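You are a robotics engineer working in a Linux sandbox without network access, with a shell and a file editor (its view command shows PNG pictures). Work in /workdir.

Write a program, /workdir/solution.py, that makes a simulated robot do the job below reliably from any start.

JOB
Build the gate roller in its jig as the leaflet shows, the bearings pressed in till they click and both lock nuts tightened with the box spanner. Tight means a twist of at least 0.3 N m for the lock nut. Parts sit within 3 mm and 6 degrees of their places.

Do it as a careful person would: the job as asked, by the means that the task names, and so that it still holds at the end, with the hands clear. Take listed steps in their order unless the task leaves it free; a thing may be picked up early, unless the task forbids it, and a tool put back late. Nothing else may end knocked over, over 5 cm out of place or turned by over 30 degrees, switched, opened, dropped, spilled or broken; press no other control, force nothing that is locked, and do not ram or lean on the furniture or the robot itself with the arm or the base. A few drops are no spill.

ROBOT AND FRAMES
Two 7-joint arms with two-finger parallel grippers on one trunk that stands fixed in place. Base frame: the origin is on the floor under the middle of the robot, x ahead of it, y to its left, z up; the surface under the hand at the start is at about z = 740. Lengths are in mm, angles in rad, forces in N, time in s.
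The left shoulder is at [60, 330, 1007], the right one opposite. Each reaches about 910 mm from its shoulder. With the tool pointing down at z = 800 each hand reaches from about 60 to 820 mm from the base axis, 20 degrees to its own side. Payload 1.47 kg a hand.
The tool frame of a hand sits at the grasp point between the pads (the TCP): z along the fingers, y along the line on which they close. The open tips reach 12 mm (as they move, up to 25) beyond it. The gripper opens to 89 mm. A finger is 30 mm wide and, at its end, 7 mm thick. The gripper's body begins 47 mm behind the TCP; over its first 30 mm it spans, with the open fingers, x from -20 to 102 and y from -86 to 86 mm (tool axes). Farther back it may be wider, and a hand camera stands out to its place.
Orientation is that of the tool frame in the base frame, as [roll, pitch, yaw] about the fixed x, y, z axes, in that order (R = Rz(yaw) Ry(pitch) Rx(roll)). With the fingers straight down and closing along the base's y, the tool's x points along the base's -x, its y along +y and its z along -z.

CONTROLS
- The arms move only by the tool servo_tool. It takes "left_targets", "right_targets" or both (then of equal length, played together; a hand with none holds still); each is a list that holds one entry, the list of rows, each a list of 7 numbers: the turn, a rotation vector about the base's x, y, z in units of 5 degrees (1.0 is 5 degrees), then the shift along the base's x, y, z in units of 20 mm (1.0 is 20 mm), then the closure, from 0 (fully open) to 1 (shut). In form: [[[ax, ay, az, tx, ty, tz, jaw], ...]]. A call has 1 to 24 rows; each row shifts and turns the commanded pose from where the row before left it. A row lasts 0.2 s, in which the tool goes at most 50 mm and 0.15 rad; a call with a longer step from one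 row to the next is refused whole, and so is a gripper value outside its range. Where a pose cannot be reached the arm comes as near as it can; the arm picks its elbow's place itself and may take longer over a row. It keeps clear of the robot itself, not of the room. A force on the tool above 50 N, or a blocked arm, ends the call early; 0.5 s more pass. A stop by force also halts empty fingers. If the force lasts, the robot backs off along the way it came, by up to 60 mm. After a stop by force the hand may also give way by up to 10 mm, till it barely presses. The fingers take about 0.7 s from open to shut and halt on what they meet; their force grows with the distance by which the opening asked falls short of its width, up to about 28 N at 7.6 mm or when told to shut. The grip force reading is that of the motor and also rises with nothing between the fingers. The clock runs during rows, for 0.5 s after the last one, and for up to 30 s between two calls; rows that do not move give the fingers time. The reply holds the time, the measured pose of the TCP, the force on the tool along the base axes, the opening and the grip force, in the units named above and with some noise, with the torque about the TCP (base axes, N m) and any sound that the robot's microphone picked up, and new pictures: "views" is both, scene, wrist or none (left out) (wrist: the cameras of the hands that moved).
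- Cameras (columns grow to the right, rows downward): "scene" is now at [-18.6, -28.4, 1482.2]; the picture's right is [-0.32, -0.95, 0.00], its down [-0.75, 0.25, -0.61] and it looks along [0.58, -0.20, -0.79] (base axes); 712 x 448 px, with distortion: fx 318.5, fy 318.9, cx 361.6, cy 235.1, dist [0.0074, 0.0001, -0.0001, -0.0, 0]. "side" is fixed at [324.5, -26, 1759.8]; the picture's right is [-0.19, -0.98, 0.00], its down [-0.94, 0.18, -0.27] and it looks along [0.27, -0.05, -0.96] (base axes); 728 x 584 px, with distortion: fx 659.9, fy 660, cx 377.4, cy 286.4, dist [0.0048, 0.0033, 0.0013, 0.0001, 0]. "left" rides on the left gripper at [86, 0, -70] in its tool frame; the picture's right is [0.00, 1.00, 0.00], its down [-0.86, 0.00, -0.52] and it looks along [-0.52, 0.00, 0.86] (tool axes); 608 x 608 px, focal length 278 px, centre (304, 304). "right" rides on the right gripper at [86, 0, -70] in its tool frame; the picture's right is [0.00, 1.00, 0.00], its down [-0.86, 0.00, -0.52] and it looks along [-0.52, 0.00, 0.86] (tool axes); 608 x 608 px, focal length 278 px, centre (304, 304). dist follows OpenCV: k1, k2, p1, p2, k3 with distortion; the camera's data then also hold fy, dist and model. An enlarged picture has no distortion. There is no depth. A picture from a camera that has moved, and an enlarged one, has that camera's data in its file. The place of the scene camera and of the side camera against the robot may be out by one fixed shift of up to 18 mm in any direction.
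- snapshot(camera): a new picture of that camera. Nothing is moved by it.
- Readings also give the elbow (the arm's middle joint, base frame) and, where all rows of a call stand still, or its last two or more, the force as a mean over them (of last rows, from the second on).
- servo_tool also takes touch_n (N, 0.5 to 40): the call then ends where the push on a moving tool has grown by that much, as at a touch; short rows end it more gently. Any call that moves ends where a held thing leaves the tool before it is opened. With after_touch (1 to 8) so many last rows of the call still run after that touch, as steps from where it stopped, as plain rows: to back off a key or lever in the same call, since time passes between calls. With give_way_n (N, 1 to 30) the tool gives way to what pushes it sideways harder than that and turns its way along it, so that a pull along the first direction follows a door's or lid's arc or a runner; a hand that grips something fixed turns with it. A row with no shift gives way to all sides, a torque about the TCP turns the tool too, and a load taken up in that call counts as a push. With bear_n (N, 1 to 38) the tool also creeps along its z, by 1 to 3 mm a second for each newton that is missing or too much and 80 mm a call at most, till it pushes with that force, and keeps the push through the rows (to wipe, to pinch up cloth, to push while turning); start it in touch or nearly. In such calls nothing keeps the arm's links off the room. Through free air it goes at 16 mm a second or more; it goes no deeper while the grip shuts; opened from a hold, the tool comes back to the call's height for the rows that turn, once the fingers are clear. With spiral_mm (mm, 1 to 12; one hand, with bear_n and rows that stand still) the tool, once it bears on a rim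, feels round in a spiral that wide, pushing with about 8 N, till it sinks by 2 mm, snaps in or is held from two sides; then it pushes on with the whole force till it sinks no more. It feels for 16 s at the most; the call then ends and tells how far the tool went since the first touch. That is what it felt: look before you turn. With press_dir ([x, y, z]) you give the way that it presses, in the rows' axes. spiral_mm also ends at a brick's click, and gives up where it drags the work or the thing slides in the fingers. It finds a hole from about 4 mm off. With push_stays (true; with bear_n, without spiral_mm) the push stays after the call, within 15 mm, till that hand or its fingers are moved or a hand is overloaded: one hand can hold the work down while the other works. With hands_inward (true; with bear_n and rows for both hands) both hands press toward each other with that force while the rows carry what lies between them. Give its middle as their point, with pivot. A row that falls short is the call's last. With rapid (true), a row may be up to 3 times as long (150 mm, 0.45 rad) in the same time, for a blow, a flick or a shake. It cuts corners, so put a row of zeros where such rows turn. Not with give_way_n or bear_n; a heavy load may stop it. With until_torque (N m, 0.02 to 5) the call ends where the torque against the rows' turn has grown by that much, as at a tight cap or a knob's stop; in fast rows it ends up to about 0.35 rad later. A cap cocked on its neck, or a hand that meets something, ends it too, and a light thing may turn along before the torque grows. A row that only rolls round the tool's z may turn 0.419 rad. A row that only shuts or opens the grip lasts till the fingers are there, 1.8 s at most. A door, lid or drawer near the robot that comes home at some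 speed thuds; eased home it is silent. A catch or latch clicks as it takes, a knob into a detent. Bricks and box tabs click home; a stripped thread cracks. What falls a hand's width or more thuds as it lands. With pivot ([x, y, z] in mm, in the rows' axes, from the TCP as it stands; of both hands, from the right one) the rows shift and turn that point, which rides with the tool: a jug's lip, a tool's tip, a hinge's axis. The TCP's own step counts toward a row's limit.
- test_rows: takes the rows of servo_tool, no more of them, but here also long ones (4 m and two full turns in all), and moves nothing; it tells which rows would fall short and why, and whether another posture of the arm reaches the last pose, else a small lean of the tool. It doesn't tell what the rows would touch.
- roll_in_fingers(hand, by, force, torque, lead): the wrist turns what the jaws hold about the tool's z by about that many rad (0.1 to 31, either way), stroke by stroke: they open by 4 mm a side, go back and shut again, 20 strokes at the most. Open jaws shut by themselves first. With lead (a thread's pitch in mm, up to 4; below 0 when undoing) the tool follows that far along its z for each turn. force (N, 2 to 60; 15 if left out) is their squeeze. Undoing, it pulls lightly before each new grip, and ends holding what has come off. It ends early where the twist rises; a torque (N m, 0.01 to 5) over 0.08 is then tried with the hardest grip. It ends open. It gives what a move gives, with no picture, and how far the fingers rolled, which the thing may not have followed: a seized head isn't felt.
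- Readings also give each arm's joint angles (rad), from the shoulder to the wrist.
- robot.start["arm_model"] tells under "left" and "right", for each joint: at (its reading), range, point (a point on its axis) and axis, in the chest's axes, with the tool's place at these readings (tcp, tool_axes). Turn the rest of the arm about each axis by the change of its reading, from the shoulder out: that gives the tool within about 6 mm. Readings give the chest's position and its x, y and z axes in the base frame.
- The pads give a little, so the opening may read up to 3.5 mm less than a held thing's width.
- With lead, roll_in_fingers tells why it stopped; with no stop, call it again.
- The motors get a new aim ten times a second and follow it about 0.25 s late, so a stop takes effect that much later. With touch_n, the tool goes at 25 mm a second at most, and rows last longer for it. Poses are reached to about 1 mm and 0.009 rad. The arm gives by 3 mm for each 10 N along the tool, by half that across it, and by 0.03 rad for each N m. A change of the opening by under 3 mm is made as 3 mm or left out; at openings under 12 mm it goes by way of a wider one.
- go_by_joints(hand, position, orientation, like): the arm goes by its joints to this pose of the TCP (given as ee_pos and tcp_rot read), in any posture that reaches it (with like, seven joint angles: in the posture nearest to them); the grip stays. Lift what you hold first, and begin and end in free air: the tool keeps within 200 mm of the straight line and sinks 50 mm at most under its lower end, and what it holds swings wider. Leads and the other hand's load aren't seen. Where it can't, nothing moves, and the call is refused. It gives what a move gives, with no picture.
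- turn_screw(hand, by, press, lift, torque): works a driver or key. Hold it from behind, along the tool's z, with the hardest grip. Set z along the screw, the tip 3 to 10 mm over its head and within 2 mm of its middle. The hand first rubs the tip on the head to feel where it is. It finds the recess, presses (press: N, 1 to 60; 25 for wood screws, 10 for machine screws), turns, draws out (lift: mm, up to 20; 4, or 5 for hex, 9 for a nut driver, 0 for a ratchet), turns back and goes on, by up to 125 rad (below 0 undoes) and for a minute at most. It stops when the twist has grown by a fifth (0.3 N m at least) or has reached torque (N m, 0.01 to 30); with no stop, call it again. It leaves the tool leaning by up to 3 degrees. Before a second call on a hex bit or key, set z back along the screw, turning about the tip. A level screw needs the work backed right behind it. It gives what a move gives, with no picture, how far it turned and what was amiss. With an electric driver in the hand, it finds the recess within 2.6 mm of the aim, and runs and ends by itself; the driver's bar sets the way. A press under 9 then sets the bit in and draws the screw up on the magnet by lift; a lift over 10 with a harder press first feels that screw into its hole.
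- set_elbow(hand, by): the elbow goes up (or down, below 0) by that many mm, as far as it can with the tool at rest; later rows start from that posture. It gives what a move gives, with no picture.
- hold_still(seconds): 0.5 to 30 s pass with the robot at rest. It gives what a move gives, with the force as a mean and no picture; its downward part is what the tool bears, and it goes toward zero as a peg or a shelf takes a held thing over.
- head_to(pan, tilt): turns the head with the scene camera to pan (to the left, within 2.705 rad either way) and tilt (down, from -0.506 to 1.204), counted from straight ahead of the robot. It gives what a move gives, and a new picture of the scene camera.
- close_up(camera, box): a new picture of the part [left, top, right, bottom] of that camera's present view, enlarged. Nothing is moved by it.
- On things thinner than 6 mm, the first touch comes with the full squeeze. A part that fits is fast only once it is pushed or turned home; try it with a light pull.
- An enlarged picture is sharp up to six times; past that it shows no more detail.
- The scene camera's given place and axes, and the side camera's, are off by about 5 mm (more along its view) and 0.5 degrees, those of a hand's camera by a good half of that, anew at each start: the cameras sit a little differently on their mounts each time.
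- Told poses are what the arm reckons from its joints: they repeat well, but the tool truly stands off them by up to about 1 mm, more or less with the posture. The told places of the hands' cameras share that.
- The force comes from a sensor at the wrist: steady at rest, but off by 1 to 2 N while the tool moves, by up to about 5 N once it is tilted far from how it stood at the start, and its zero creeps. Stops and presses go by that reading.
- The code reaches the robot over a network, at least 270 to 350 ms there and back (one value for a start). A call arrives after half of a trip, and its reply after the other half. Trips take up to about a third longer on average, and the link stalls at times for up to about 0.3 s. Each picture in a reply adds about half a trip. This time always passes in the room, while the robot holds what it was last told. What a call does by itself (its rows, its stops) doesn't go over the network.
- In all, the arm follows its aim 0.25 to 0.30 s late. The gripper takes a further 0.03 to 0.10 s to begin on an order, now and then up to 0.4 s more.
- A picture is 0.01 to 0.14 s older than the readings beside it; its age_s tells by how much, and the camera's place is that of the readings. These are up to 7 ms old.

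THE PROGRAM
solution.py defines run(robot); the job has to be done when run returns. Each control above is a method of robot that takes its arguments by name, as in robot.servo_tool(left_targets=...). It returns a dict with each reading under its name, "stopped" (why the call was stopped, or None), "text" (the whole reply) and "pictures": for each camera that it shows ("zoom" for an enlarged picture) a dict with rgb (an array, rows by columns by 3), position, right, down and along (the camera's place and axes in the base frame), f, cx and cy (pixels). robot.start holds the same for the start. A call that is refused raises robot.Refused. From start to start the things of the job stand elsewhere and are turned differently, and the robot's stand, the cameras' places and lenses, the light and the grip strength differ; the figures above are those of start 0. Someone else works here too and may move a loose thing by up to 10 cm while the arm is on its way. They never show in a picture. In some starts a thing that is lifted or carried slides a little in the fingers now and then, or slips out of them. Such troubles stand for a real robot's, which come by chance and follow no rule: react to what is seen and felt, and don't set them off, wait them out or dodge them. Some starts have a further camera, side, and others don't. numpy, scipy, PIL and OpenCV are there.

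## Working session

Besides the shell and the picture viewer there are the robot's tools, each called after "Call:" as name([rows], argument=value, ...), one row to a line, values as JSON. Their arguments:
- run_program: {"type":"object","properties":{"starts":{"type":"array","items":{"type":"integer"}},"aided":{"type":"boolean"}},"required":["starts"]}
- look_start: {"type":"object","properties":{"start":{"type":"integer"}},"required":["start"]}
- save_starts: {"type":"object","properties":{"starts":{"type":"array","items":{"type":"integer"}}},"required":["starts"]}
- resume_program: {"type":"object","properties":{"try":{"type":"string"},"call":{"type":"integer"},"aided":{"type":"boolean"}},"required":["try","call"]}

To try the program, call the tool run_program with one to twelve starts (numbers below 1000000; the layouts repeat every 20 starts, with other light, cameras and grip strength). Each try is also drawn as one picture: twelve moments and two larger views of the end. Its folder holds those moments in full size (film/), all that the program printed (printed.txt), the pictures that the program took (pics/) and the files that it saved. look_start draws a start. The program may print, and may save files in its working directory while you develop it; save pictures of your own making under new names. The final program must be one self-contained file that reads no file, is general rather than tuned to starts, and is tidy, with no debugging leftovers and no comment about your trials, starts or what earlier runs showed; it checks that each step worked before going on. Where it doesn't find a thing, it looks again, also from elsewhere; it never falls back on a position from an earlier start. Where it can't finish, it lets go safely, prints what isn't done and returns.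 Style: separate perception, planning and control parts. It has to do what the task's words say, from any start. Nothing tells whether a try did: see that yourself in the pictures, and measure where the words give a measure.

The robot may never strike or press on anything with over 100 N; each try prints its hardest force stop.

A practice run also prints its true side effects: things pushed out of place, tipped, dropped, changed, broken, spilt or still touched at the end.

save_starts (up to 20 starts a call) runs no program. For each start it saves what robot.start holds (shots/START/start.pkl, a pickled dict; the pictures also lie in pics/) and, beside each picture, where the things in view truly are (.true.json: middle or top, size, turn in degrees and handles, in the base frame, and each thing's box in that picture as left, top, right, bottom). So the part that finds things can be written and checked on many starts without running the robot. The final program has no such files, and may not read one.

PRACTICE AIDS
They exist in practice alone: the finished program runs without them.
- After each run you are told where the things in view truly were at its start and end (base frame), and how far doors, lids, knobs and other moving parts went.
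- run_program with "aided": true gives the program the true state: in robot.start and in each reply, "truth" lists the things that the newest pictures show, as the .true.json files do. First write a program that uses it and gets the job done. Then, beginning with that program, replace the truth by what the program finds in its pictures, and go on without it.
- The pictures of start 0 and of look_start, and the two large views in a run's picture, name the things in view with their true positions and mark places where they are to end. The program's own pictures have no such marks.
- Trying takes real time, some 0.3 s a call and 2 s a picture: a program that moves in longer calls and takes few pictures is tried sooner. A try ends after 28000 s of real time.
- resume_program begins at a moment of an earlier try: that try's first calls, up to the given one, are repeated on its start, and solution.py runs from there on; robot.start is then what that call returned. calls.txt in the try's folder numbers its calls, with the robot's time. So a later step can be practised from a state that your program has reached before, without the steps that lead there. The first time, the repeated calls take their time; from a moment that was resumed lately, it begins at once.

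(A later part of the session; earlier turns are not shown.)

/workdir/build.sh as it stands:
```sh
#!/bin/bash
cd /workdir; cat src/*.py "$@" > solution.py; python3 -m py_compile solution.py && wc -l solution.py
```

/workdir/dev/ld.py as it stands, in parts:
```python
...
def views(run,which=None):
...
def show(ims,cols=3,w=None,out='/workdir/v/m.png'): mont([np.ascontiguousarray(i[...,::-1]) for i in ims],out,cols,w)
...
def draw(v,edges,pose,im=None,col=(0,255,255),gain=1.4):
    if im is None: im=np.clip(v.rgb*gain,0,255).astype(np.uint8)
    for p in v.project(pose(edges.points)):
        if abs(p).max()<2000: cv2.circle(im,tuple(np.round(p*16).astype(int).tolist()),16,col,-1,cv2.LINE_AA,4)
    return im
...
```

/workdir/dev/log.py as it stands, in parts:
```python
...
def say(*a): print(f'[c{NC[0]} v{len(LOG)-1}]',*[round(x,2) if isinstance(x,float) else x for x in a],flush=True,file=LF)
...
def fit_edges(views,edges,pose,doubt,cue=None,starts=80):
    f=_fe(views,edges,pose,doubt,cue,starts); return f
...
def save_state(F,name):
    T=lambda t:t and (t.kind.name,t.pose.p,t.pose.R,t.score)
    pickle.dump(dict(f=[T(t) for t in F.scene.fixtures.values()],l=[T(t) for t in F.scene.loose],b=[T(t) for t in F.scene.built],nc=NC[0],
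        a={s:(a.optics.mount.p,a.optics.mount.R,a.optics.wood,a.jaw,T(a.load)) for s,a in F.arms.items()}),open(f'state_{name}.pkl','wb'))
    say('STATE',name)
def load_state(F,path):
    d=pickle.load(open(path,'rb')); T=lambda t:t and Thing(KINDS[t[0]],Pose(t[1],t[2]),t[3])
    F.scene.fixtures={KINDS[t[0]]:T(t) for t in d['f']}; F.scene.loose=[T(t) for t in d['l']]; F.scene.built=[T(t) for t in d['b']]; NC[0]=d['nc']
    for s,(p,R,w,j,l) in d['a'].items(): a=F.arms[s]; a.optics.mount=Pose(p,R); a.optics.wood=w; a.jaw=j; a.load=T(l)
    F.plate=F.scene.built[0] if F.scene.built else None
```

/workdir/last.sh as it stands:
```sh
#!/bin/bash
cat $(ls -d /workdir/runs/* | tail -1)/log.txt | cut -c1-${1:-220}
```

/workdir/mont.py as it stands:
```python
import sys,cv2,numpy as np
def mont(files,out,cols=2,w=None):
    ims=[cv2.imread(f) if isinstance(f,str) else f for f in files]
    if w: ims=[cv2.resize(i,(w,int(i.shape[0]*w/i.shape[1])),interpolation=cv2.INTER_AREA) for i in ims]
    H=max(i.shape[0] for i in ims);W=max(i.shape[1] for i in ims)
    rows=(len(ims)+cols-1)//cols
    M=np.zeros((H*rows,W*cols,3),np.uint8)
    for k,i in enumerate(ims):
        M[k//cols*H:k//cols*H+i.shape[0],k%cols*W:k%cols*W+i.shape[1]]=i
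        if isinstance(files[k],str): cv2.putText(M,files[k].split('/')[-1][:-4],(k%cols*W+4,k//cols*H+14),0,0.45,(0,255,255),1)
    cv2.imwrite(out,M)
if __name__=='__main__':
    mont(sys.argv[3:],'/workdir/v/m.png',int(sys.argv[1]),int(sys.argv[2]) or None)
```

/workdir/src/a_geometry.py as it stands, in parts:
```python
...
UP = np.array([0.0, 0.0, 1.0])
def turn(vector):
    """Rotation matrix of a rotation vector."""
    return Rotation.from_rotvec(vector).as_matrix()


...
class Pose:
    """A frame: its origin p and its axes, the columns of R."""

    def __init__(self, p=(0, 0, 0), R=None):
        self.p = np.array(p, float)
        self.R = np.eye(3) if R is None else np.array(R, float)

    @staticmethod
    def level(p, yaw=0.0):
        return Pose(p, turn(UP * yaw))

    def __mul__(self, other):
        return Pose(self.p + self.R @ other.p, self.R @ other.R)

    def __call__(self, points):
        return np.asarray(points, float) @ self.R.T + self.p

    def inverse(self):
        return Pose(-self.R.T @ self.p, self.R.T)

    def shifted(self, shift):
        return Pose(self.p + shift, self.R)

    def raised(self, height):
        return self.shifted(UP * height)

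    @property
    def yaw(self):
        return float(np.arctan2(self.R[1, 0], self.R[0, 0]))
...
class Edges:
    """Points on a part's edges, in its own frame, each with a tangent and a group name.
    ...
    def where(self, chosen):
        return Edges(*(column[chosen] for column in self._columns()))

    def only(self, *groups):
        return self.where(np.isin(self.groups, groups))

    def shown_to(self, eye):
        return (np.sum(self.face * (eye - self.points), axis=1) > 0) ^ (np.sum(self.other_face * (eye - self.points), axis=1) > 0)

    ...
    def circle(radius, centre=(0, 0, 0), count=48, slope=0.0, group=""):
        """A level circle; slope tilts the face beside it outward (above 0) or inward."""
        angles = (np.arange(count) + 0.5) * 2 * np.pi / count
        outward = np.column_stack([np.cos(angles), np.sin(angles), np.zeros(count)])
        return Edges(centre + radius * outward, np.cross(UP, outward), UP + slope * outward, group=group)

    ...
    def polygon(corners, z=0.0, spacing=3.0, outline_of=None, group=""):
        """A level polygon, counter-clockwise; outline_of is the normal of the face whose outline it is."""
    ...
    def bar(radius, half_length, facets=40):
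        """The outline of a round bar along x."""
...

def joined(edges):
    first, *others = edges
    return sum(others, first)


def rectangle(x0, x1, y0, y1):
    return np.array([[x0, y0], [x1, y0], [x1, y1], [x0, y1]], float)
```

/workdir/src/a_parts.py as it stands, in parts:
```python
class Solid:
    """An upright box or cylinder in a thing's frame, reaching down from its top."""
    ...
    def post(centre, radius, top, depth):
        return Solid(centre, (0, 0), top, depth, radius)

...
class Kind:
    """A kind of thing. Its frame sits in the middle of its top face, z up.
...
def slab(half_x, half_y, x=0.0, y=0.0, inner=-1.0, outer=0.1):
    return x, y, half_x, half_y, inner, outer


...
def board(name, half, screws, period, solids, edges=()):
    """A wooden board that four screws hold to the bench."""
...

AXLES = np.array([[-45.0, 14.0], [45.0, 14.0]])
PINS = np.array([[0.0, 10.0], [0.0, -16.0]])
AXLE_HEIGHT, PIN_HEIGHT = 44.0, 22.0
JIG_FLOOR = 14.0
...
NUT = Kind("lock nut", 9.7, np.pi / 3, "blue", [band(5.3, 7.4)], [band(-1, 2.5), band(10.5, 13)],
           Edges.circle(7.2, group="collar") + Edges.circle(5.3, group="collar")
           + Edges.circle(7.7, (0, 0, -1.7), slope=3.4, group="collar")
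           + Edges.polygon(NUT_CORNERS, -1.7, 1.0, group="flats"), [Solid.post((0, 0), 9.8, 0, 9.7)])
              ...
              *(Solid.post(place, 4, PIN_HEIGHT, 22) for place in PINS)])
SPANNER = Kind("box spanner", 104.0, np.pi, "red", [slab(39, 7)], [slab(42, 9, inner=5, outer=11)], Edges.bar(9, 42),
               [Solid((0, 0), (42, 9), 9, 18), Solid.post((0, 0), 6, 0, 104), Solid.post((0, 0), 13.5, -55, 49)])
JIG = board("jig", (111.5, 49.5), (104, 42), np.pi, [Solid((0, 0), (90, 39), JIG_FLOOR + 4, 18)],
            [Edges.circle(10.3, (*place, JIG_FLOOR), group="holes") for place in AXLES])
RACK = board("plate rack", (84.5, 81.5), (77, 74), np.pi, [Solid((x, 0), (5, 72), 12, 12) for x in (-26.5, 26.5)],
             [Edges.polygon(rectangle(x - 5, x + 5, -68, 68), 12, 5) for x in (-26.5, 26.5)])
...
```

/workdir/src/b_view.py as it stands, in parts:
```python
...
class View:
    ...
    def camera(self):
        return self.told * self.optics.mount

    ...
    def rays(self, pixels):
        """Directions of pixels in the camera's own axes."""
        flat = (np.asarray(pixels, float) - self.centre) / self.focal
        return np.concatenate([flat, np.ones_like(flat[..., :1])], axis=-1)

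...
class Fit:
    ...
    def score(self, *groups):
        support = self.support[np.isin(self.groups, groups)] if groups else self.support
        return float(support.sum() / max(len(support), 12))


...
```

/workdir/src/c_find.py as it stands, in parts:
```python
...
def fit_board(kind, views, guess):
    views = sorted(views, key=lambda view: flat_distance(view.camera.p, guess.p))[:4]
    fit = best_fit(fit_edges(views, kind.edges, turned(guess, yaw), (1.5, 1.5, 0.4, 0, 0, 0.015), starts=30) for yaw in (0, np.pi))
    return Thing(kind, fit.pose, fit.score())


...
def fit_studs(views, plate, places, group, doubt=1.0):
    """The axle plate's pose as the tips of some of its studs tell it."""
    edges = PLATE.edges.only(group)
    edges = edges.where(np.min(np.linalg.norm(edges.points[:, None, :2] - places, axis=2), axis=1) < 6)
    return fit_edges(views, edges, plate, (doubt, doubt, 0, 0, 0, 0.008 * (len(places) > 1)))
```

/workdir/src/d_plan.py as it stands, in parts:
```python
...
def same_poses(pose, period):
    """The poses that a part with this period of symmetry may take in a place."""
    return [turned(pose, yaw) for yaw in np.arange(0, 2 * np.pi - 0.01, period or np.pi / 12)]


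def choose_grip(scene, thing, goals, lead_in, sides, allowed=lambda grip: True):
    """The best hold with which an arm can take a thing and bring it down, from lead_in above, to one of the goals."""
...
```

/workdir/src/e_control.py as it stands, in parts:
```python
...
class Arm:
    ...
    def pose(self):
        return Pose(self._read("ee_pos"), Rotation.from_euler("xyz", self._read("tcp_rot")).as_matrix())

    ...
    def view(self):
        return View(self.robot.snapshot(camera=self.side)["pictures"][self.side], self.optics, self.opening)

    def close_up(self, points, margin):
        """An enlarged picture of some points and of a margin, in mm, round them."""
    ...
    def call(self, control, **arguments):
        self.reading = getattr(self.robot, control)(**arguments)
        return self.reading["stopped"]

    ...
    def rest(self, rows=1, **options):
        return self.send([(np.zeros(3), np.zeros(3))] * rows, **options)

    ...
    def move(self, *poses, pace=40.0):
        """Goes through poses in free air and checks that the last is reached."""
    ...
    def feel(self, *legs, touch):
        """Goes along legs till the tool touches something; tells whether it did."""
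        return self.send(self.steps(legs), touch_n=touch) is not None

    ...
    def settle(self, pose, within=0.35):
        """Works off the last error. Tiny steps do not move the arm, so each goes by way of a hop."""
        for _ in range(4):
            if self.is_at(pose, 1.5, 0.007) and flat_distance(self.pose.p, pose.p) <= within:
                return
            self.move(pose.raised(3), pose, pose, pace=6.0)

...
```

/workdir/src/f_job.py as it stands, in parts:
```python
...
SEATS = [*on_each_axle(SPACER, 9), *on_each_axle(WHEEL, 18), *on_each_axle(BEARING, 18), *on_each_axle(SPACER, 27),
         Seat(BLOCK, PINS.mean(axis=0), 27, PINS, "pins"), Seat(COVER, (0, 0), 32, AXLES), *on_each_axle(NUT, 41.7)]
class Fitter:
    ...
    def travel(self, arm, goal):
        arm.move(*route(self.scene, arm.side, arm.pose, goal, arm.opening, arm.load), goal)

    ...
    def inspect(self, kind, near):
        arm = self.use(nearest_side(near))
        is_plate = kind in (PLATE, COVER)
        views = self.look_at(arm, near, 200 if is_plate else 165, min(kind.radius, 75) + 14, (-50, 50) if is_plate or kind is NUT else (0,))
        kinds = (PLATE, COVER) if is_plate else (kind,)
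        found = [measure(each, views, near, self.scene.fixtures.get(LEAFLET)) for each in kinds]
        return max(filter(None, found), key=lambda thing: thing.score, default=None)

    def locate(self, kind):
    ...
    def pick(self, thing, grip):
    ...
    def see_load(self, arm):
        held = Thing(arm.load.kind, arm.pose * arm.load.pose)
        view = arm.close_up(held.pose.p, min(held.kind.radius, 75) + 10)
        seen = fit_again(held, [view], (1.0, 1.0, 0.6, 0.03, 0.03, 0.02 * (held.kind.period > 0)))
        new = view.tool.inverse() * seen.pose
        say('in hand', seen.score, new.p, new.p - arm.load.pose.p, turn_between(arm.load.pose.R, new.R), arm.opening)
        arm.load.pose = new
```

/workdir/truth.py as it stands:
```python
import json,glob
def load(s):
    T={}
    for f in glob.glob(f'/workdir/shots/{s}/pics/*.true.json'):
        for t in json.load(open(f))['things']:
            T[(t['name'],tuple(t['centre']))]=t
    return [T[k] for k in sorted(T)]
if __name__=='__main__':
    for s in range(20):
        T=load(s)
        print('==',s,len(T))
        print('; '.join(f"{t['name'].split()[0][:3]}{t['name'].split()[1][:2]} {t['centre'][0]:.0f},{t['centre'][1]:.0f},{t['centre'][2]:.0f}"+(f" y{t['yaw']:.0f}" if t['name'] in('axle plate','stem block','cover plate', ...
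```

View /workdir/v/m.png

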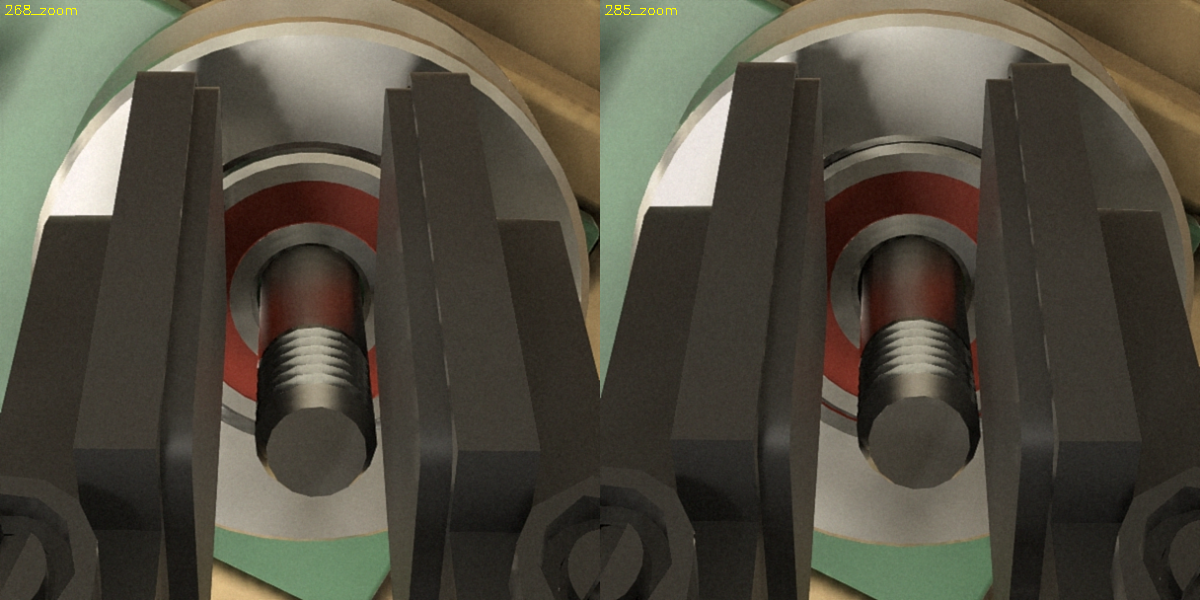

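```bash
cd /workdir
cat > dev/e6.py <<'E'
def nut(F,seat):
    goal=F.plate.pose*seat.pose
    t=F.locate(NUT)
    g=choose_grip(F.scene,t,same_poses(goal,0),seat.depth+15,['right','left']); say(g)
    arm=F.pick(t,g); F.see_load(arm)
    at=g.goal*arm.load.pose.inverse(); d=seat.depth
    F.travel(arm,at.raised(d+12).shifted(-70*turn(UP*at.yaw)[:,0]))
    F.see_load(arm)
    tips=F.plate.pose(np.column_stack([seat.studs,[AXLE_HEIGHT]]))
    f=fit_studs([arm.close_up(tips,14)],F.plate.pose,seat.studs,seat.group); say('stud',f.score(),f.pose.p-F.plate.pose.p)
    at=f.pose*F.plate.pose.inverse()*g.goal*arm.load.pose.inverse()
    arm.move(at.raised(arm.pose.p[2]-at.p[2]),at.raised(d+4),at.raised(d+4)); arm.settle(at.raised(d+4)); VERB[0]=True
    r=arm.feel((at.raised(d-8),1.0),touch=4); say('set',r,arm.pose.p-at.p,arm.force)
    arm.close_up(tips,20); save_state(F,'nut')
    for i in range(4):
        arm.call('roll_in_fingers',hand=arm.side,by=14,force=15,lead=1.5); say(arm.pose.p-at.p, [l for l in arm.reading['text'].split('\n') if not l.startswith(('left','right','chest','head'))])
        arm.close_up(tips,20)
        say([(t['centre'],t['yaw'],t['tilt']) for t in F.robot.snapshot(camera=arm.side)['truth'] if 'nut' in t['name']]); NC[0]+=1
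def run(robot):
    F=Fitter(robot); load_state(F,'/workdir/runs/008_start9/state_cover.pkl'); NC[0]=318
    nut(F,SEATS[10])
E
./build.sh dev/log.py dev/e3.py dev/e6.py
```

```text
1327 solution.py
```

Call:
resume_program(try="008_start9", call=318, aided=true)

```text
start 9: the program ran to its end; ended at 883 s after 33 calls; force stops 0; side effects: none; picture: runs/011_start9/film.png
truly, at the start (base frame, mm): axle plate middle [703.0, 27.0, 766.0], turned 109.0 degrees; stem block middle [438.0, 180.0, 754.0], turned 114.0 degrees; cover plate middle [685.0, 242.0, 766.0], turned -93.0 degrees; grooved wheel middle [749.0, 57.0, 749.0], turned 175.0 degrees; brass spacer middle [562.0, 140.0, 744.0], turned -171.0 degrees; brass spacer middle [741.0, -135.0, 744.0], turned -113.0 degrees; grooved wheel middle [598.0, -297.0, 749.0], turned -146.0 degrees; brass spacer middle [439.0, -13.0, 744.0], turned -170.0 degrees; brass spacer middle [466.0, 42.0, 744.0], turned 141.0 degrees; ball bearing middle [695.0, -325.0, 744.0], turned 162.0 degrees; lock nut middle [720.0, -200.0, 764.0], turned -90.0 degrees; ball bearing middle [401.0, -243.0, 744.0], turned -156.0 degrees; lock nut middle [720.0, -250.0, 764.0], turned -90.0 degrees; box spanner middle [550.0, 390.0, 808.0], turned 0.0 degrees
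truly, at the end (base frame, mm): axle plate middle [579.0, 0.0, 787.0], turned -90.0 degrees; stem block middle [561.0, 0.0, 785.0], turned -90.0 degrees; cover plate middle [579.0, 0.0, 801.0], turned -90.0 degrees; grooved wheel middle [594.0, 45.0, 780.0], turned 145.0 degrees; brass spacer middle [593.0, 45.0, 793.0], turned 160.0 degrees; grooved wheel middle [594.0, -44.0, 780.0], turned -26.0 degrees; brass spacer middle [593.0, -45.0, 794.0], turned 178.0 degrees; ball bearing middle [594.0, -44.0, 785.0], turned -167.0 degrees; lock nut middle [593.0, 45.0, 807.0], turned -51.0 degrees; ball bearing middle [594.0, 45.0, 784.0], turned -138.0 degrees; lock nut middle [720.0, -250.0, 764.0], turned -90.0 degrees; box spanner middle [550.0, 390.0, 808.0], turned 0.0 degrees; roller leaflet middle [932.0, -37.0, 873.0], turned -88.0 degrees
```

```bash
cd /workdir; ./last.sh 520; python3 mont.py 4 400 $(ls $(ls -d runs/* | tail -1)/pics/*zoom.png | tail -8)
```

```text
[c323 v1] inspect <lock nut [ 720.  -199.2  764. ] y0.0 t0.0 s0.80> <lock nut [ 719.06 -198.86  769.58] y0.1 t0.6 s0.85>
[c323 v1] <grip right w17 <[ 0.   0.  16.2] y0.0 t0.0> c0.01 goal <[592.29  45.87 812.55] y30.1 t0.0>>
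[c326 v2] hover <lock nut [ 719.15 -198.98  769.57] y0.1 t0.6 s0.84> [ 0.09 -0.11 -0.  ]
[c330 v2] down False [ 0.2  -0.57  0.23]
[c331 v2] shut 16.8 [-0.7  0.1  0.4] [ 0.2  -0.57  0.43]
[c333 v3] in hand 0.86 [ 0.54 -0.2  16.42] [ 0.82  0.33 -0.21] [-0.01 -0.01 -0.  ] 16.8
[c335 v4] in hand 0.83 [ 0.77 -0.18 16.19] [ 0.24  0.02 -0.24] [-0.    0.01 -0.  ] 16.8
[c336 v5] stud 0.95 [ 0.5   0.34 -0.  ]
[c338 v5]   > servo_tool {'touch_n': 4} stopped in row 11 (right hand): the force on the tool changed by as much as was asked  <[592.4  45.3 838.6] y30.0 t0.7> [-0.3  0.2  0.7] [-0.07 -0.14 -0.02] 16.8
[c338 v5] set True [ 0.19 -0.15  9.87] [-0.3  0.2  0.7]
[c339 v6] STATE nut
[c340 v6]   > roll_in_fingers {'hand': 'right', 'by': 14, 'force': 15, 'lead': 1.5} None {'fingers rolled': 13.998, 'strokes': 6} <[593.5  45.1 836.1] y-52.0 t1.2> [-0.5  0.2  0.6] [-0.03 -0.06  0.  ] 26.5
[c340 v6] [ 1.29 -0.35  7.37] ['time: 744.6', 'fingers rolled: 13.998', 'strokes: 6']
[c341 v7] [([594.0, 46.0, 813.0], -141.0, 0), ([720.0, -250.0, 764.0], -90.0, 0)]
[c343 v7]   > roll_in_fingers {'hand': 'right', 'by': 14, 'force': 15, 'lead': 1.5} None {'fingers rolled': 13.998, 'strokes': 6} <[593.6  45.9 833.5] y46.6 t1.2> [-0.5  0.1  0.4] [-0.02 -0.05 -0.01] 26.5
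[c343 v7] [1.39 0.45 4.77] ['time: 801.9', 'fingers rolled: 13.998', 'strokes: 6']
[c344 v8] [([593.0, 46.0, 810.0], 137.0, 0), ([720.0, -250.0, 764.0], -90.0, 0)]
[c346 v8]   > roll_in_fingers {'hand': 'right', 'by': 14, 'force': 15, 'lead': 1.5} it turns too hard, or the strokes slip, at about 0.44 N m {'fingers rolled': 9.652, 'strokes': 6} <[593.1  45.2 832.1] y-26.8 t2.2> [-0.9  0.2  0.5] [-0.04 -0.12 -0.01] 26.9
[c346 v8] [ 0.89 -0.25  3.37] ['time: 845.8', 'fingers rolled: 9.652', 'strokes: 6', 'stopped: it turns too hard, or the strokes slip, at about 0.44 N m']
[c347 v9] [([593.0, 45.0, 807.0], -51.0, 0), ([720.0, -250.0, 764.0], -90.0, 0)]
[c349 v9]   > roll_in_fingers {'hand': 'right', 'by': 14, 'force': 15, 'lead': 1.5} it turns too hard, or the strokes slip, at about 0.35 N m {'fingers rolled': 1.047, 'strokes': 6} <[593.1  45.1 832.2] y15.0 t2.1> [-0.6  0.3  0.2] [-0.04 -0.06 -0.02] 27.5
[c349 v9] [ 0.89 -0.35  3.47] ['time: 882.2', 'fingers rolled: 1.047', 'strokes: 6', 'stopped: it turns too hard, or the strokes slip, at about 0.35 N m']
[c350 v10] [([593.0, 45.0, 807.0], -51.0, 0), ([720.0, -250.0, 764.0], -90.0, 0)]
```

View /workdir/v/m.png

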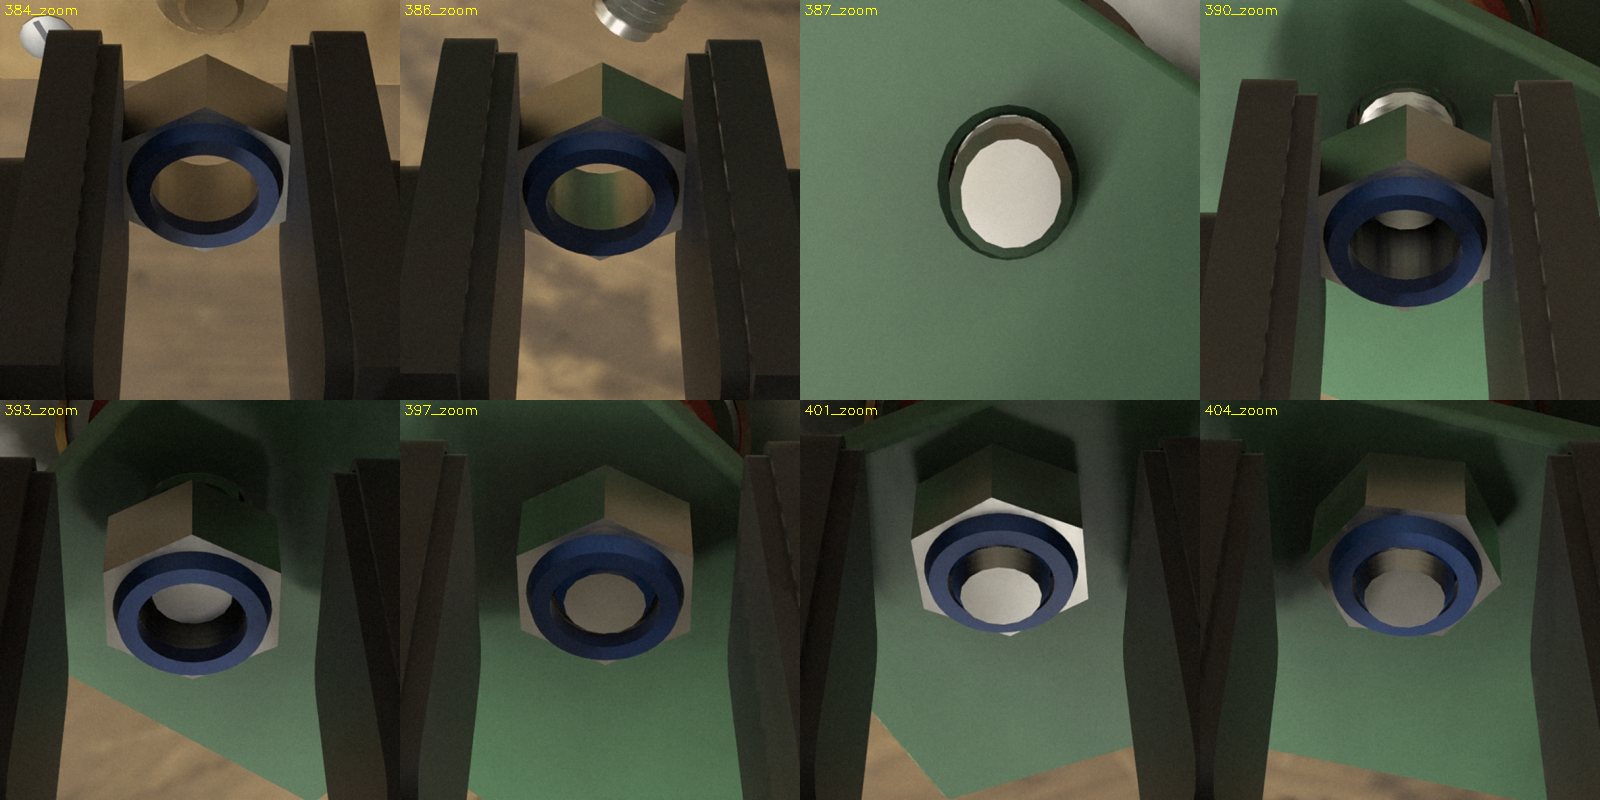

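```bash
cd /workdir
cat > dev/e7.py <<'E'
def tr(F,arm):
    say([(t['name'][:3],t['centre'],t['yaw'],t['tilt']) for t in F.robot.snapshot(camera=arm.side)['truth'] if 'nut' in t['name'] or 'span' in t['name']]); NC[0]+=1
def run(robot):
    F=Fitter(robot); load_state(F,'/workdir/runs/011_start9/state_nut.pkl'); NC[0]=343
    r=F.arms['right']; r.load=None; r.jaw=1-26.5/88.8; r.move(r.pose.raised(30))
    seat=SEATS[10]; n=F.inspect(NUT,F.plate.pose(seat.pose.p)); say(n)
    sp=F.inspect(SPANNER,F.scene.fixtures[SPANNER].pose.p); say(sp); del F.scene.fixtures[SPANNER]; F.scene.loose.append(sp)
    goal=F.plate.pose*Pose([*seat.pose.p[:2],32+104])
    g=choose_grip(F.scene,sp,same_poses(goal,0),25,['left']); say(g)
    arm=F.pick(sp,g); arm.move(arm.pose.raised(25)); arm.view(); arm.close_up(arm.pose([0,0,100]),45)
    at=g.goal*arm.load.pose.inverse()
    F.travel(arm,at.raised(20).shifted(-50*turn(UP*at.yaw)[:,0])); arm.close_up(arm.pose([10,0,100]),55)
    arm.move(at.raised(18),at.raised(18)); arm.settle(at.raised(18)); arm.close_up(arm.pose([0,0,100]),30)
    r.close_up([550,390,752],50); tr(F,arm); arm.rest(); save_state(F,'spanner'); VERB[0]=True
    arm.call('turn_screw',hand='left',by=20,press=6,lift=9,torque=0.6); say([l for l in arm.reading['text'].split('\n') if not l.startswith(('left','right','chest','head'))])
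    arm.close_up(arm.pose([0,0,100]),30); tr(F,arm); robot.close_up(camera='scene',box=[150,150,400,320])
E
./build.sh dev/log.py dev/e3.py dev/e7.py
```

```text
1322 solution.py
```

Call:
resume_program(try="011_start9", call=343, aided=true)

```text
start 9: the program ran to its end; ended at 909 s after 33 calls; force stops 0; side effects: gr spanner is still touched; picture: runs/012_start9/film.png
truly, at the start (base frame, mm): axle plate middle [703.0, 27.0, 766.0], turned 109.0 degrees; stem block middle [438.0, 180.0, 754.0], turned 114.0 degrees; cover plate middle [685.0, 242.0, 766.0], turned -93.0 degrees; grooved wheel middle [749.0, 57.0, 749.0], turned 175.0 degrees; brass spacer middle [562.0, 140.0, 744.0], turned -171.0 degrees; brass spacer middle [741.0, -135.0, 744.0], turned -113.0 degrees; grooved wheel middle [598.0, -297.0, 749.0], turned -146.0 degrees; brass spacer middle [439.0, -13.0, 744.0], turned -170.0 degrees; brass spacer middle [466.0, 42.0, 744.0], turned 141.0 degrees; ball bearing middle [695.0, -325.0, 744.0], turned 162.0 degrees; lock nut middle [720.0, -200.0, 764.0], turned -90.0 degrees; ball bearing middle [401.0, -243.0, 744.0], turned -156.0 degrees; lock nut middle [720.0, -250.0, 764.0], turned -90.0 degrees; box spanner middle [550.0, 390.0, 808.0], turned 0.0 degrees
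truly, at the end (base frame, mm): axle plate middle [579.0, 1.0, 787.0], turned -90.0 degrees; stem block middle [561.0, 0.0, 785.0], turned -89.0 degrees; cover plate middle [579.0, 1.0, 801.0], turned -90.0 degrees; grooved wheel middle [594.0, 45.0, 780.0], turned 145.0 degrees; grooved wheel middle [594.0, -44.0, 780.0], turned -26.0 degrees; lock nut middle [593.0, 46.0, 808.0], turned 169.0 degrees; lock nut middle [720.0, -250.0, 764.0], turned -90.0 degrees; box spanner middle [593.0, 47.0, 869.0], turned 167.0 degrees; roller leaflet middle [932.0, -37.0, 873.0], turned -88.0 degrees
```

```bash
cd /workdir; ./last.sh 620; python3 mont.py 4 400 $(ls $(ls -d runs/* | tail -1)/pics/*.png | tail -12)
```

```text
[c349 v1] <lock nut [592.48  45.58 815.84] y47.3 t0.1 s0.89>
[c351 v2] <box spanner [550.73 389.63 858.24] y-0.0 t0.2 s0.68>
[c351 v2] <grip left w18 <[0.  0.  7.9] y0.0 t0.0> c0.00 goal <[592.29  45.87 906.85] y-29.9 t0.0>>
[c354 v3] hover <box spanner [554.34 389.81 858.25] y-0.0 t0.2 s0.55> [3.61 0.18 0.01]
[c359 v3] down False [0.5  0.07 0.46]
[c360 v3] shut 17.6 [ 0.7 -0.3 -0.1] [-0.    0.07  0.36]
[c370 v8] [('loc', [593.0, 46.0, 810.0], 137.0, 0), ('loc', [720.0, -250.0, 764.0], -90.0, 0), ('box', [592.0, 47.0, 876.0], -30.0, 0)]
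[c372 v8] STATE spanner
[c373 v8]   > turn_screw {'hand': 'left', 'by': 20, 'press': 6, 'lift': 9, 'torque': 0.6} the bit has found no recess {'turned': 6.126} <[591.2  47.3 926.4] y167.1 t0.4> [ 0.4 -0.2 -1.5] [0.04 0.06 0.  ] 17.6
[c373 v8] ['time: 907.4', 'turned: 6.126', 'stopped: the bit has found no recess']
[c374 v9] [('loc', [593.0, 46.0, 808.0], 169.0, 0), ('loc', [720.0, -250.0, 764.0], -90.0, 0), ('box', [593.0, 47.0, 869.0], 167.0, 1)]
```

View /workdir/v/m.png

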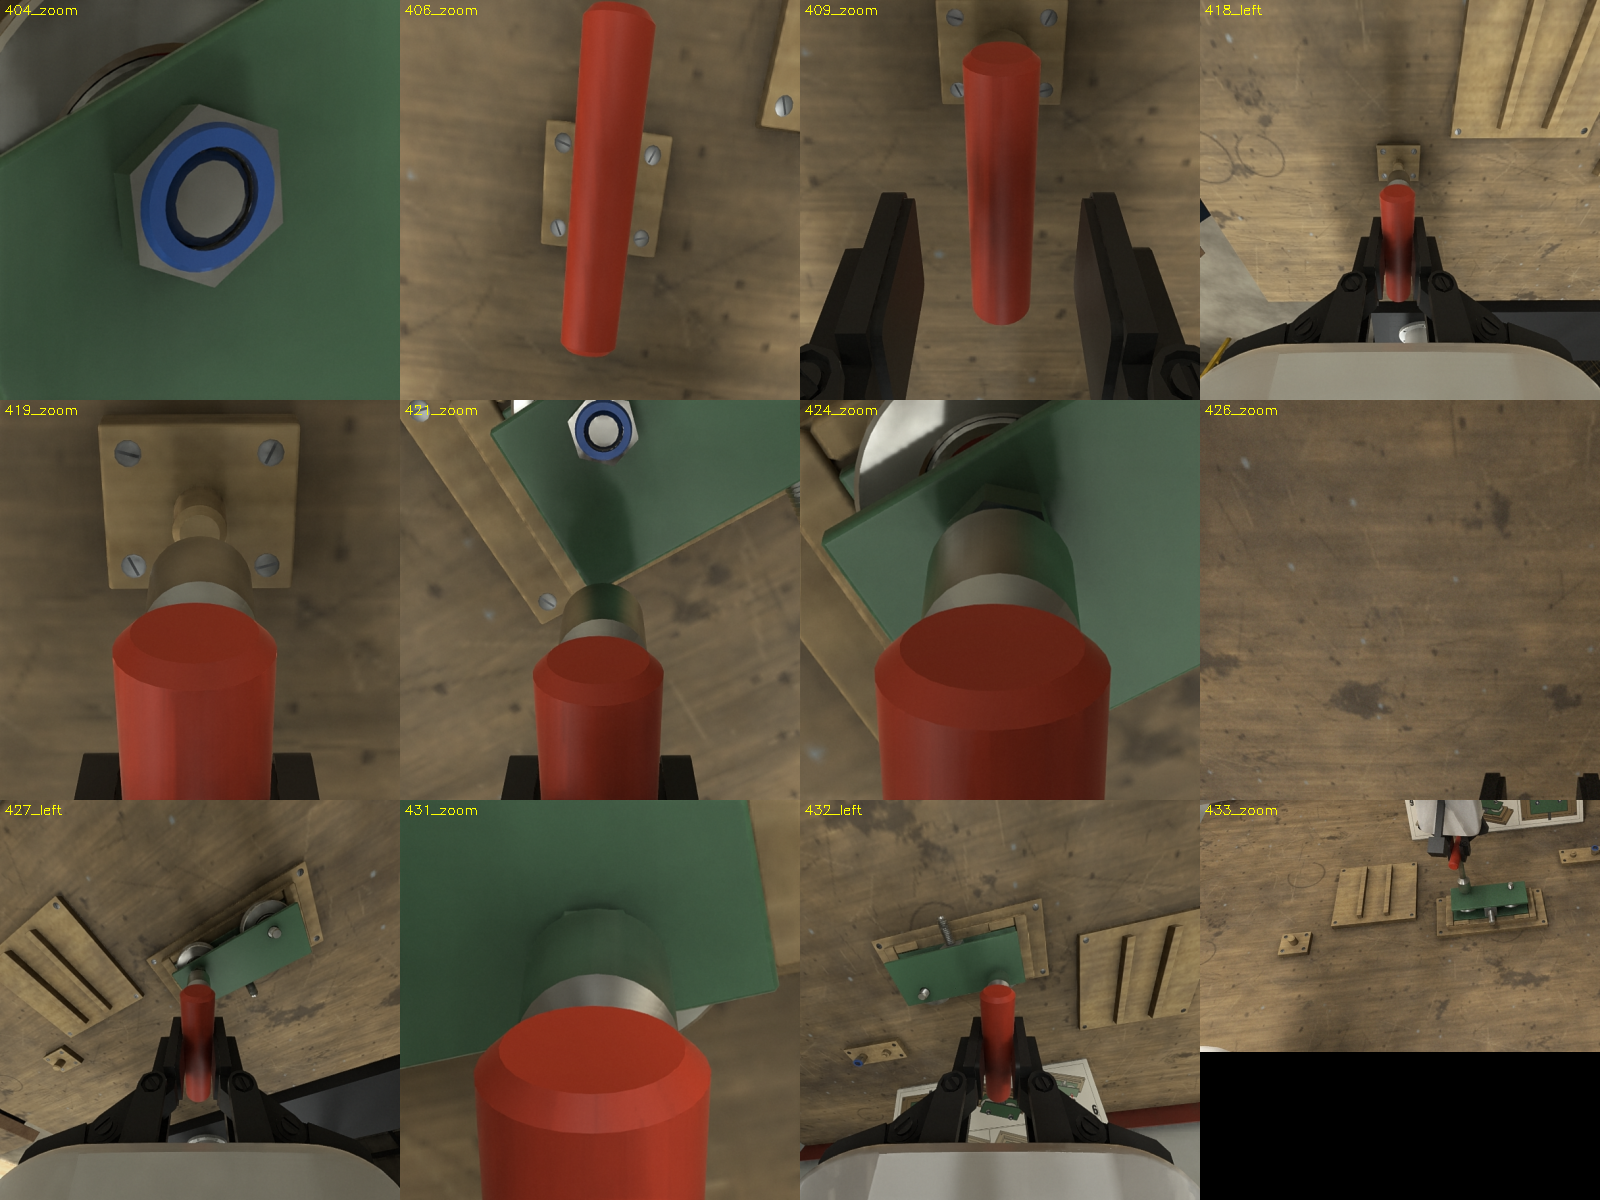

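```bash
cd /workdir/dev && cat > m8.py <<'E'
from ld import *
print([t for t in truth.load(9) if 'span' in t['name']])
V=views(12)
def ringx(r,x,n=60):
    a=np.arange(n)*2*np.pi/n; o=np.column_stack([0*a,np.cos(a),np.sin(a)]); return Edges([x,0,0]+r*o,np.cross([1,0,0],o))
P=Pose([549.9,389.7,856])
E=joined([ringx(7.5,42),ringx(9,40),ringx(9,-40),Edges.circle(13.5,(0,0,-104)),Edges.circle(13.5,(0,0,-74))])
E=E+Edges.bar(9,40).where(Edges.bar(9,40).shown_to(P.inverse()(V[2].camera.p)))
ims=[draw(V[i],E,P) for i in (2,3)]
H=Pose([550.73,389.7,866.5],V[5].tool.R).inverse()*P
S=joined([Edges.circle(7.5,(0,0,0)),Edges.circle(7.5,(0,0,18)),Edges.polygon(rectangle(-27.5,27.5,-27.5,27.5)),*(Edges.circle(3.75,(*p,0),16) for p in rectangle(-20,20,-20,20))])
ims.append(draw(V[5],S,Pose([549.9,389.7,752]),draw(V[5],E,V[5].tool*H),(255,255,0)))
ims.append(draw(V[7],E,V[7].tool*H))
show(ims,2,700)
E
python3 m8.py
```

```text
[{'name': 'box spanner', 'centre': [550.0, 390.0, 808.0], 'size': [84.0, 27.0, 113.0], 'yaw': 0.0, 'tilt': 0, 'foot_top_z': [752.0, 865.0], 'handles': [[550.0, 390.0, 856.0]], 'box': [498, 279, 597, 365]}]
```

View /workdir/v/m.png

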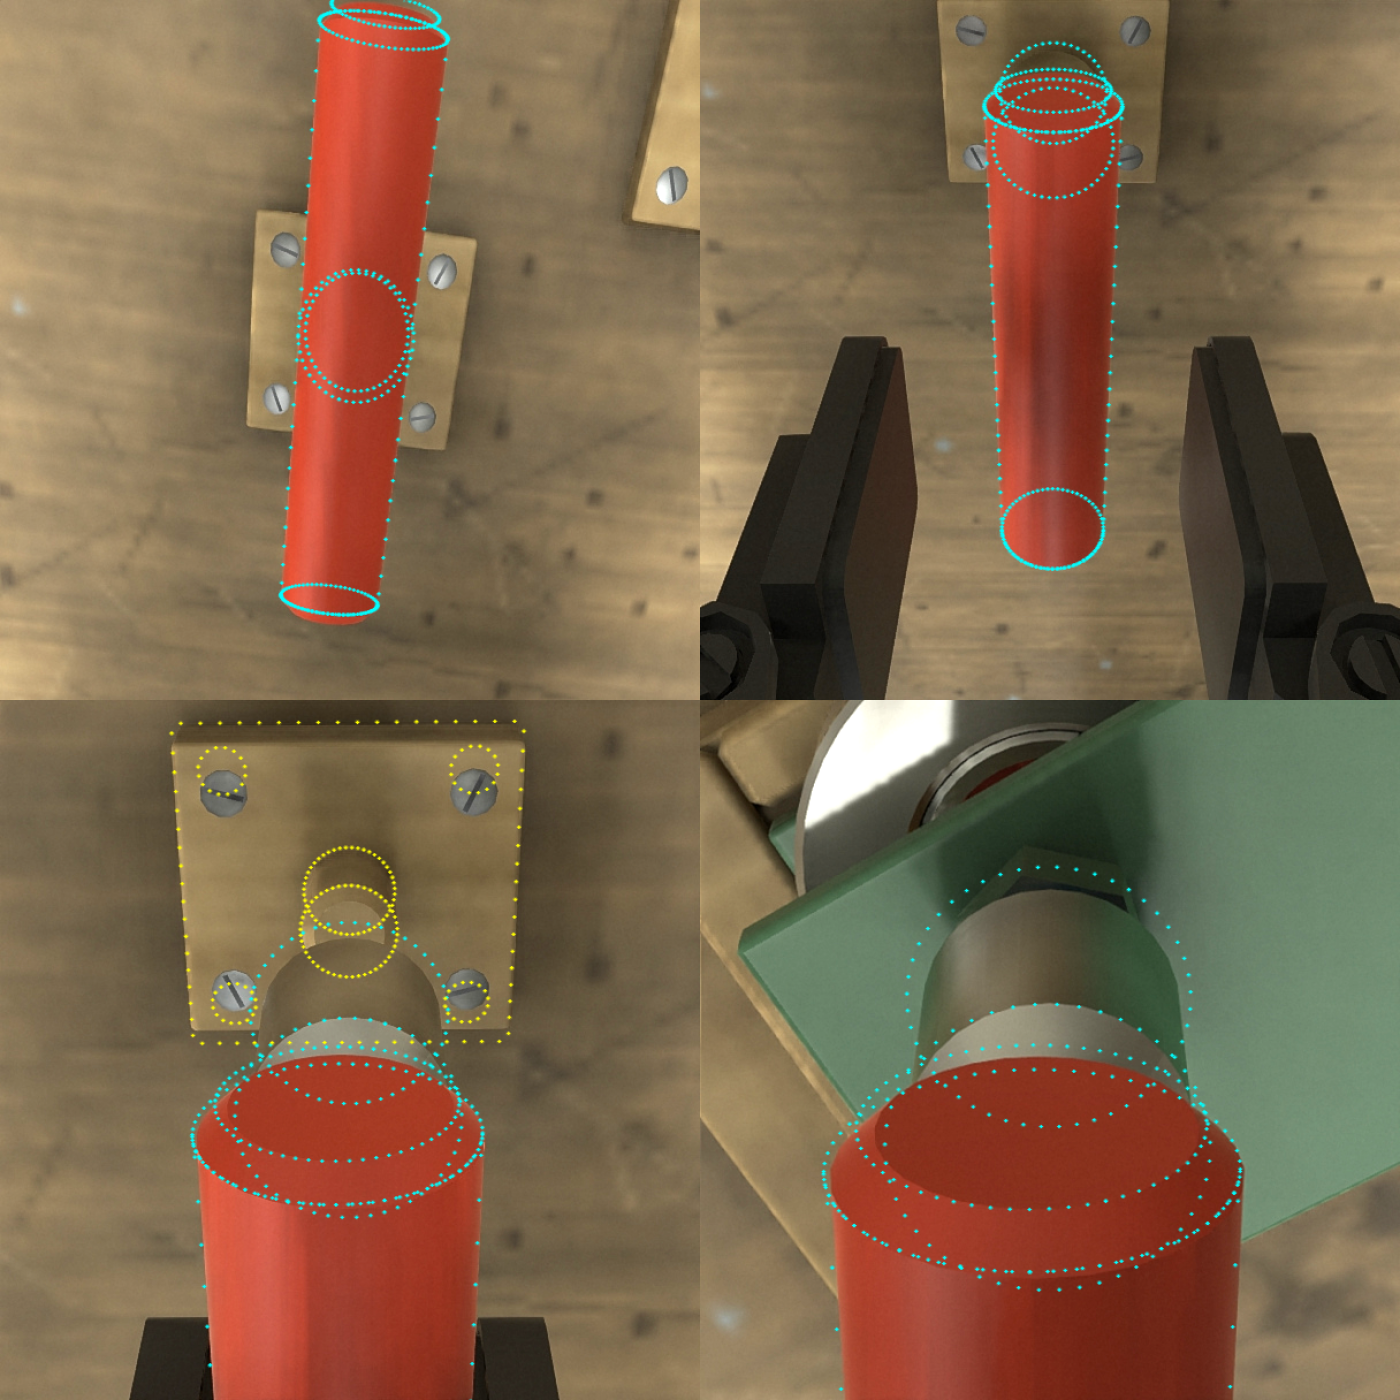

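```bash
cd /workdir && python3 - <<'E'
p='/workdir/src/a_geometry.py'; s=open(p).read()
old=s[s.index("    @staticmethod\n    def bar"):s.index("def joined")]
new='''    @staticmethod
    def bar(radius, half_length, chamfer, group, facets=40):
        """The outline of a round bar along x, with chamfered ends."""
        along = np.array([1.0, 0.0, 0.0])
        spokes = np.array([[0, np.cos(a), np.sin(a)] for a in np.arange(2 * facets) * np.pi / facets])
        places = np.outer(np.linspace(4 - half_length, half_length - 4, 24), along)
        edges = [Edges(places + radius * spokes[i], along, spokes[i - 1], spokes[i + 1], group) for i in range(0, 2 * facets, 2)]
        for end in (along, -along):
            edges += [Edges(end * (half_length - chamfer) + radius * spokes, np.cross(along, spokes), end + spokes, spokes, group),
                      Edges(end * half_length + (radius - chamfer) * spokes, np.cross(along, spokes), end, end + spokes, group)]
        return joined(edges)


'''
open(p,'w').write(s.replace(old,new))
p='/workdir/src/a_parts.py'; s=open(p).read()
old=s[s.index("SPANNER = Kind"):s.index("JIG = board")]
new='''SPANNER = Kind("box spanner", 104.0, np.pi, "red", [slab(39, 7)], [slab(42, 9, inner=5, outer=11)],
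               Edges.bar(9, 42, 2, "handle") + socket_arc(12.0, -104) + socket_arc(13.5, -74),
               [Solid((0, 0), (42, 9), 9, 18), Solid.post((0, 0), 6, 0, 104), Solid.post((0, 0), 13.5, -62, 42)])
SPANNER_STAND = board("spanner stand", (25, 27), (17, 20), np.pi, [Solid.post((0, 0), 7.3, PEG_HEIGHT, PEG_HEIGHT)])
'''
s=s.replace(old,new).replace('''AXLES = np''','''def socket_arc(radius, z):
    """The parts of a circle on the spanner's socket that show past the ends of its handle."""
    circle = Edges.circle(radius, (0, 0, z), 140, slope=50, group="socket")
    return circle.where(np.abs(circle.points[:, 0]) > 0.65 * radius)


AXLES = np''',1).replace("AXLE_HEIGHT, PIN_HEIGHT = 44.0, 22.0","AXLE_HEIGHT, PIN_HEIGHT, PEG_HEIGHT = 44.0, 22.0, 22.0")
open(p,'w').write(s)
E
cd dev; cat > m8.py <<'E'
from ld import *
v=views(10)[0]; k=v.rgb.shape[0]/600
cam=v.tool.inverse()*v.camera
for name,px,xs in (('tip',(137,73),(15,)),('tipin',(195,73),(15,)),('pad',(219,88),(15,14)),('link',(50,217),(6,7.5,9,11)),('linkR',(555,221),(6,7.5,9,11)),('tipR',(467,73),(15,))):
    d=cam.R@v.rays(np.array(px)*k)
    print(name,[cam.p+d*(x-cam.p[0])/d[0] for x in xs])
V=views(12)
H=SPANNER.edges.only('handle')
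f=fit_edges([V[2]],H,Pose([551,390,857]),(2,2,3,0,.02,.04),'red'); print(f.pose.p,f.score())
g=fit_edges([V[3]],H,f.pose,(1.5,1.5,0,0,0,0),'red'); print(g.pose.p,g.score())
g=fit_edges([V[3]],H,f.pose,(1.5,1.5,0,0,0,0)); print(g.pose.p,g.score())
L=Pose([550.73,389.7,866.5],V[5].tool.R).inverse()*Pose(f.pose.p); ims=[]
for i in (5,6,7,9):
    g=fit_edges([V[i]],SPANNER.edges,V[i].tool*L,(1,.5,1,.02,.02,.01)); q=V[i].tool.inverse()*g.pose; print(q.p,q([0,0,-104]),g.score('handle'),g.score('socket'))
    ims.append(draw(V[i],SPANNER.edges.where(SPANNER.edges.shown_to(g.pose.inverse()(V[i].camera.p))),g.pose))
b=fit_board(SPANNER_STAND,[V[5]],Pose([550,390,752])); print(b.pose.p,b.score); draw(V[5],SPANNER_STAND.edges+Edges.circle(6,(0,0,22)),b.pose,ims[0],(255,255,0))
show(ims[:3],3,500)
E
python3 m8.py
```

```text
tip [array([ 15. , -14.3,  23.6])]
tipin [array([15.  , -9.32, 23.63])]
pad [array([15.  , -7.15, 21.58]), array([14.  , -7.24, 22.85])]
link [array([  6.  , -21.32,  15.48]), array([  7.5 , -20.93,  13.91]), array([  9.  , -20.54,  12.34]), array([ 11.  , -20.03,  10.24])]
linkR [array([ 6.  , 21.17, 15.28]), array([ 7.5 , 20.74, 13.71]), array([ 9.  , 20.3 , 12.14]), array([11.  , 19.73, 10.05])]
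tipR [array([15.  , 14.09, 23.8 ])]
[549.27 389.64 856.15] 0.9460716960892277
[549.81 389.8  856.15] 0.9324079892501689
[549.68 389.84 856.15] 0.5588201283129755
[-1.41  0.08 10.69] [ -2.34   0.04 114.68] 0.9075826609691967 0.5329237613728885
[-1.57  0.11 10.95] [ -2.5   -0.01 114.95] 0.9291868019447432 0.5688488369846725
[-1.51  0.13 10.9 ] [ -2.39  -0.01 114.9 ] 0.9485109012980808 0.611652317886171
[-1.47  0.06 10.5 ] [ -2.27  -0.42 114.49] 0.9055103311585357 0.48629991432063246
[549.3  389.62 751.93] 0.6581420873858811
```

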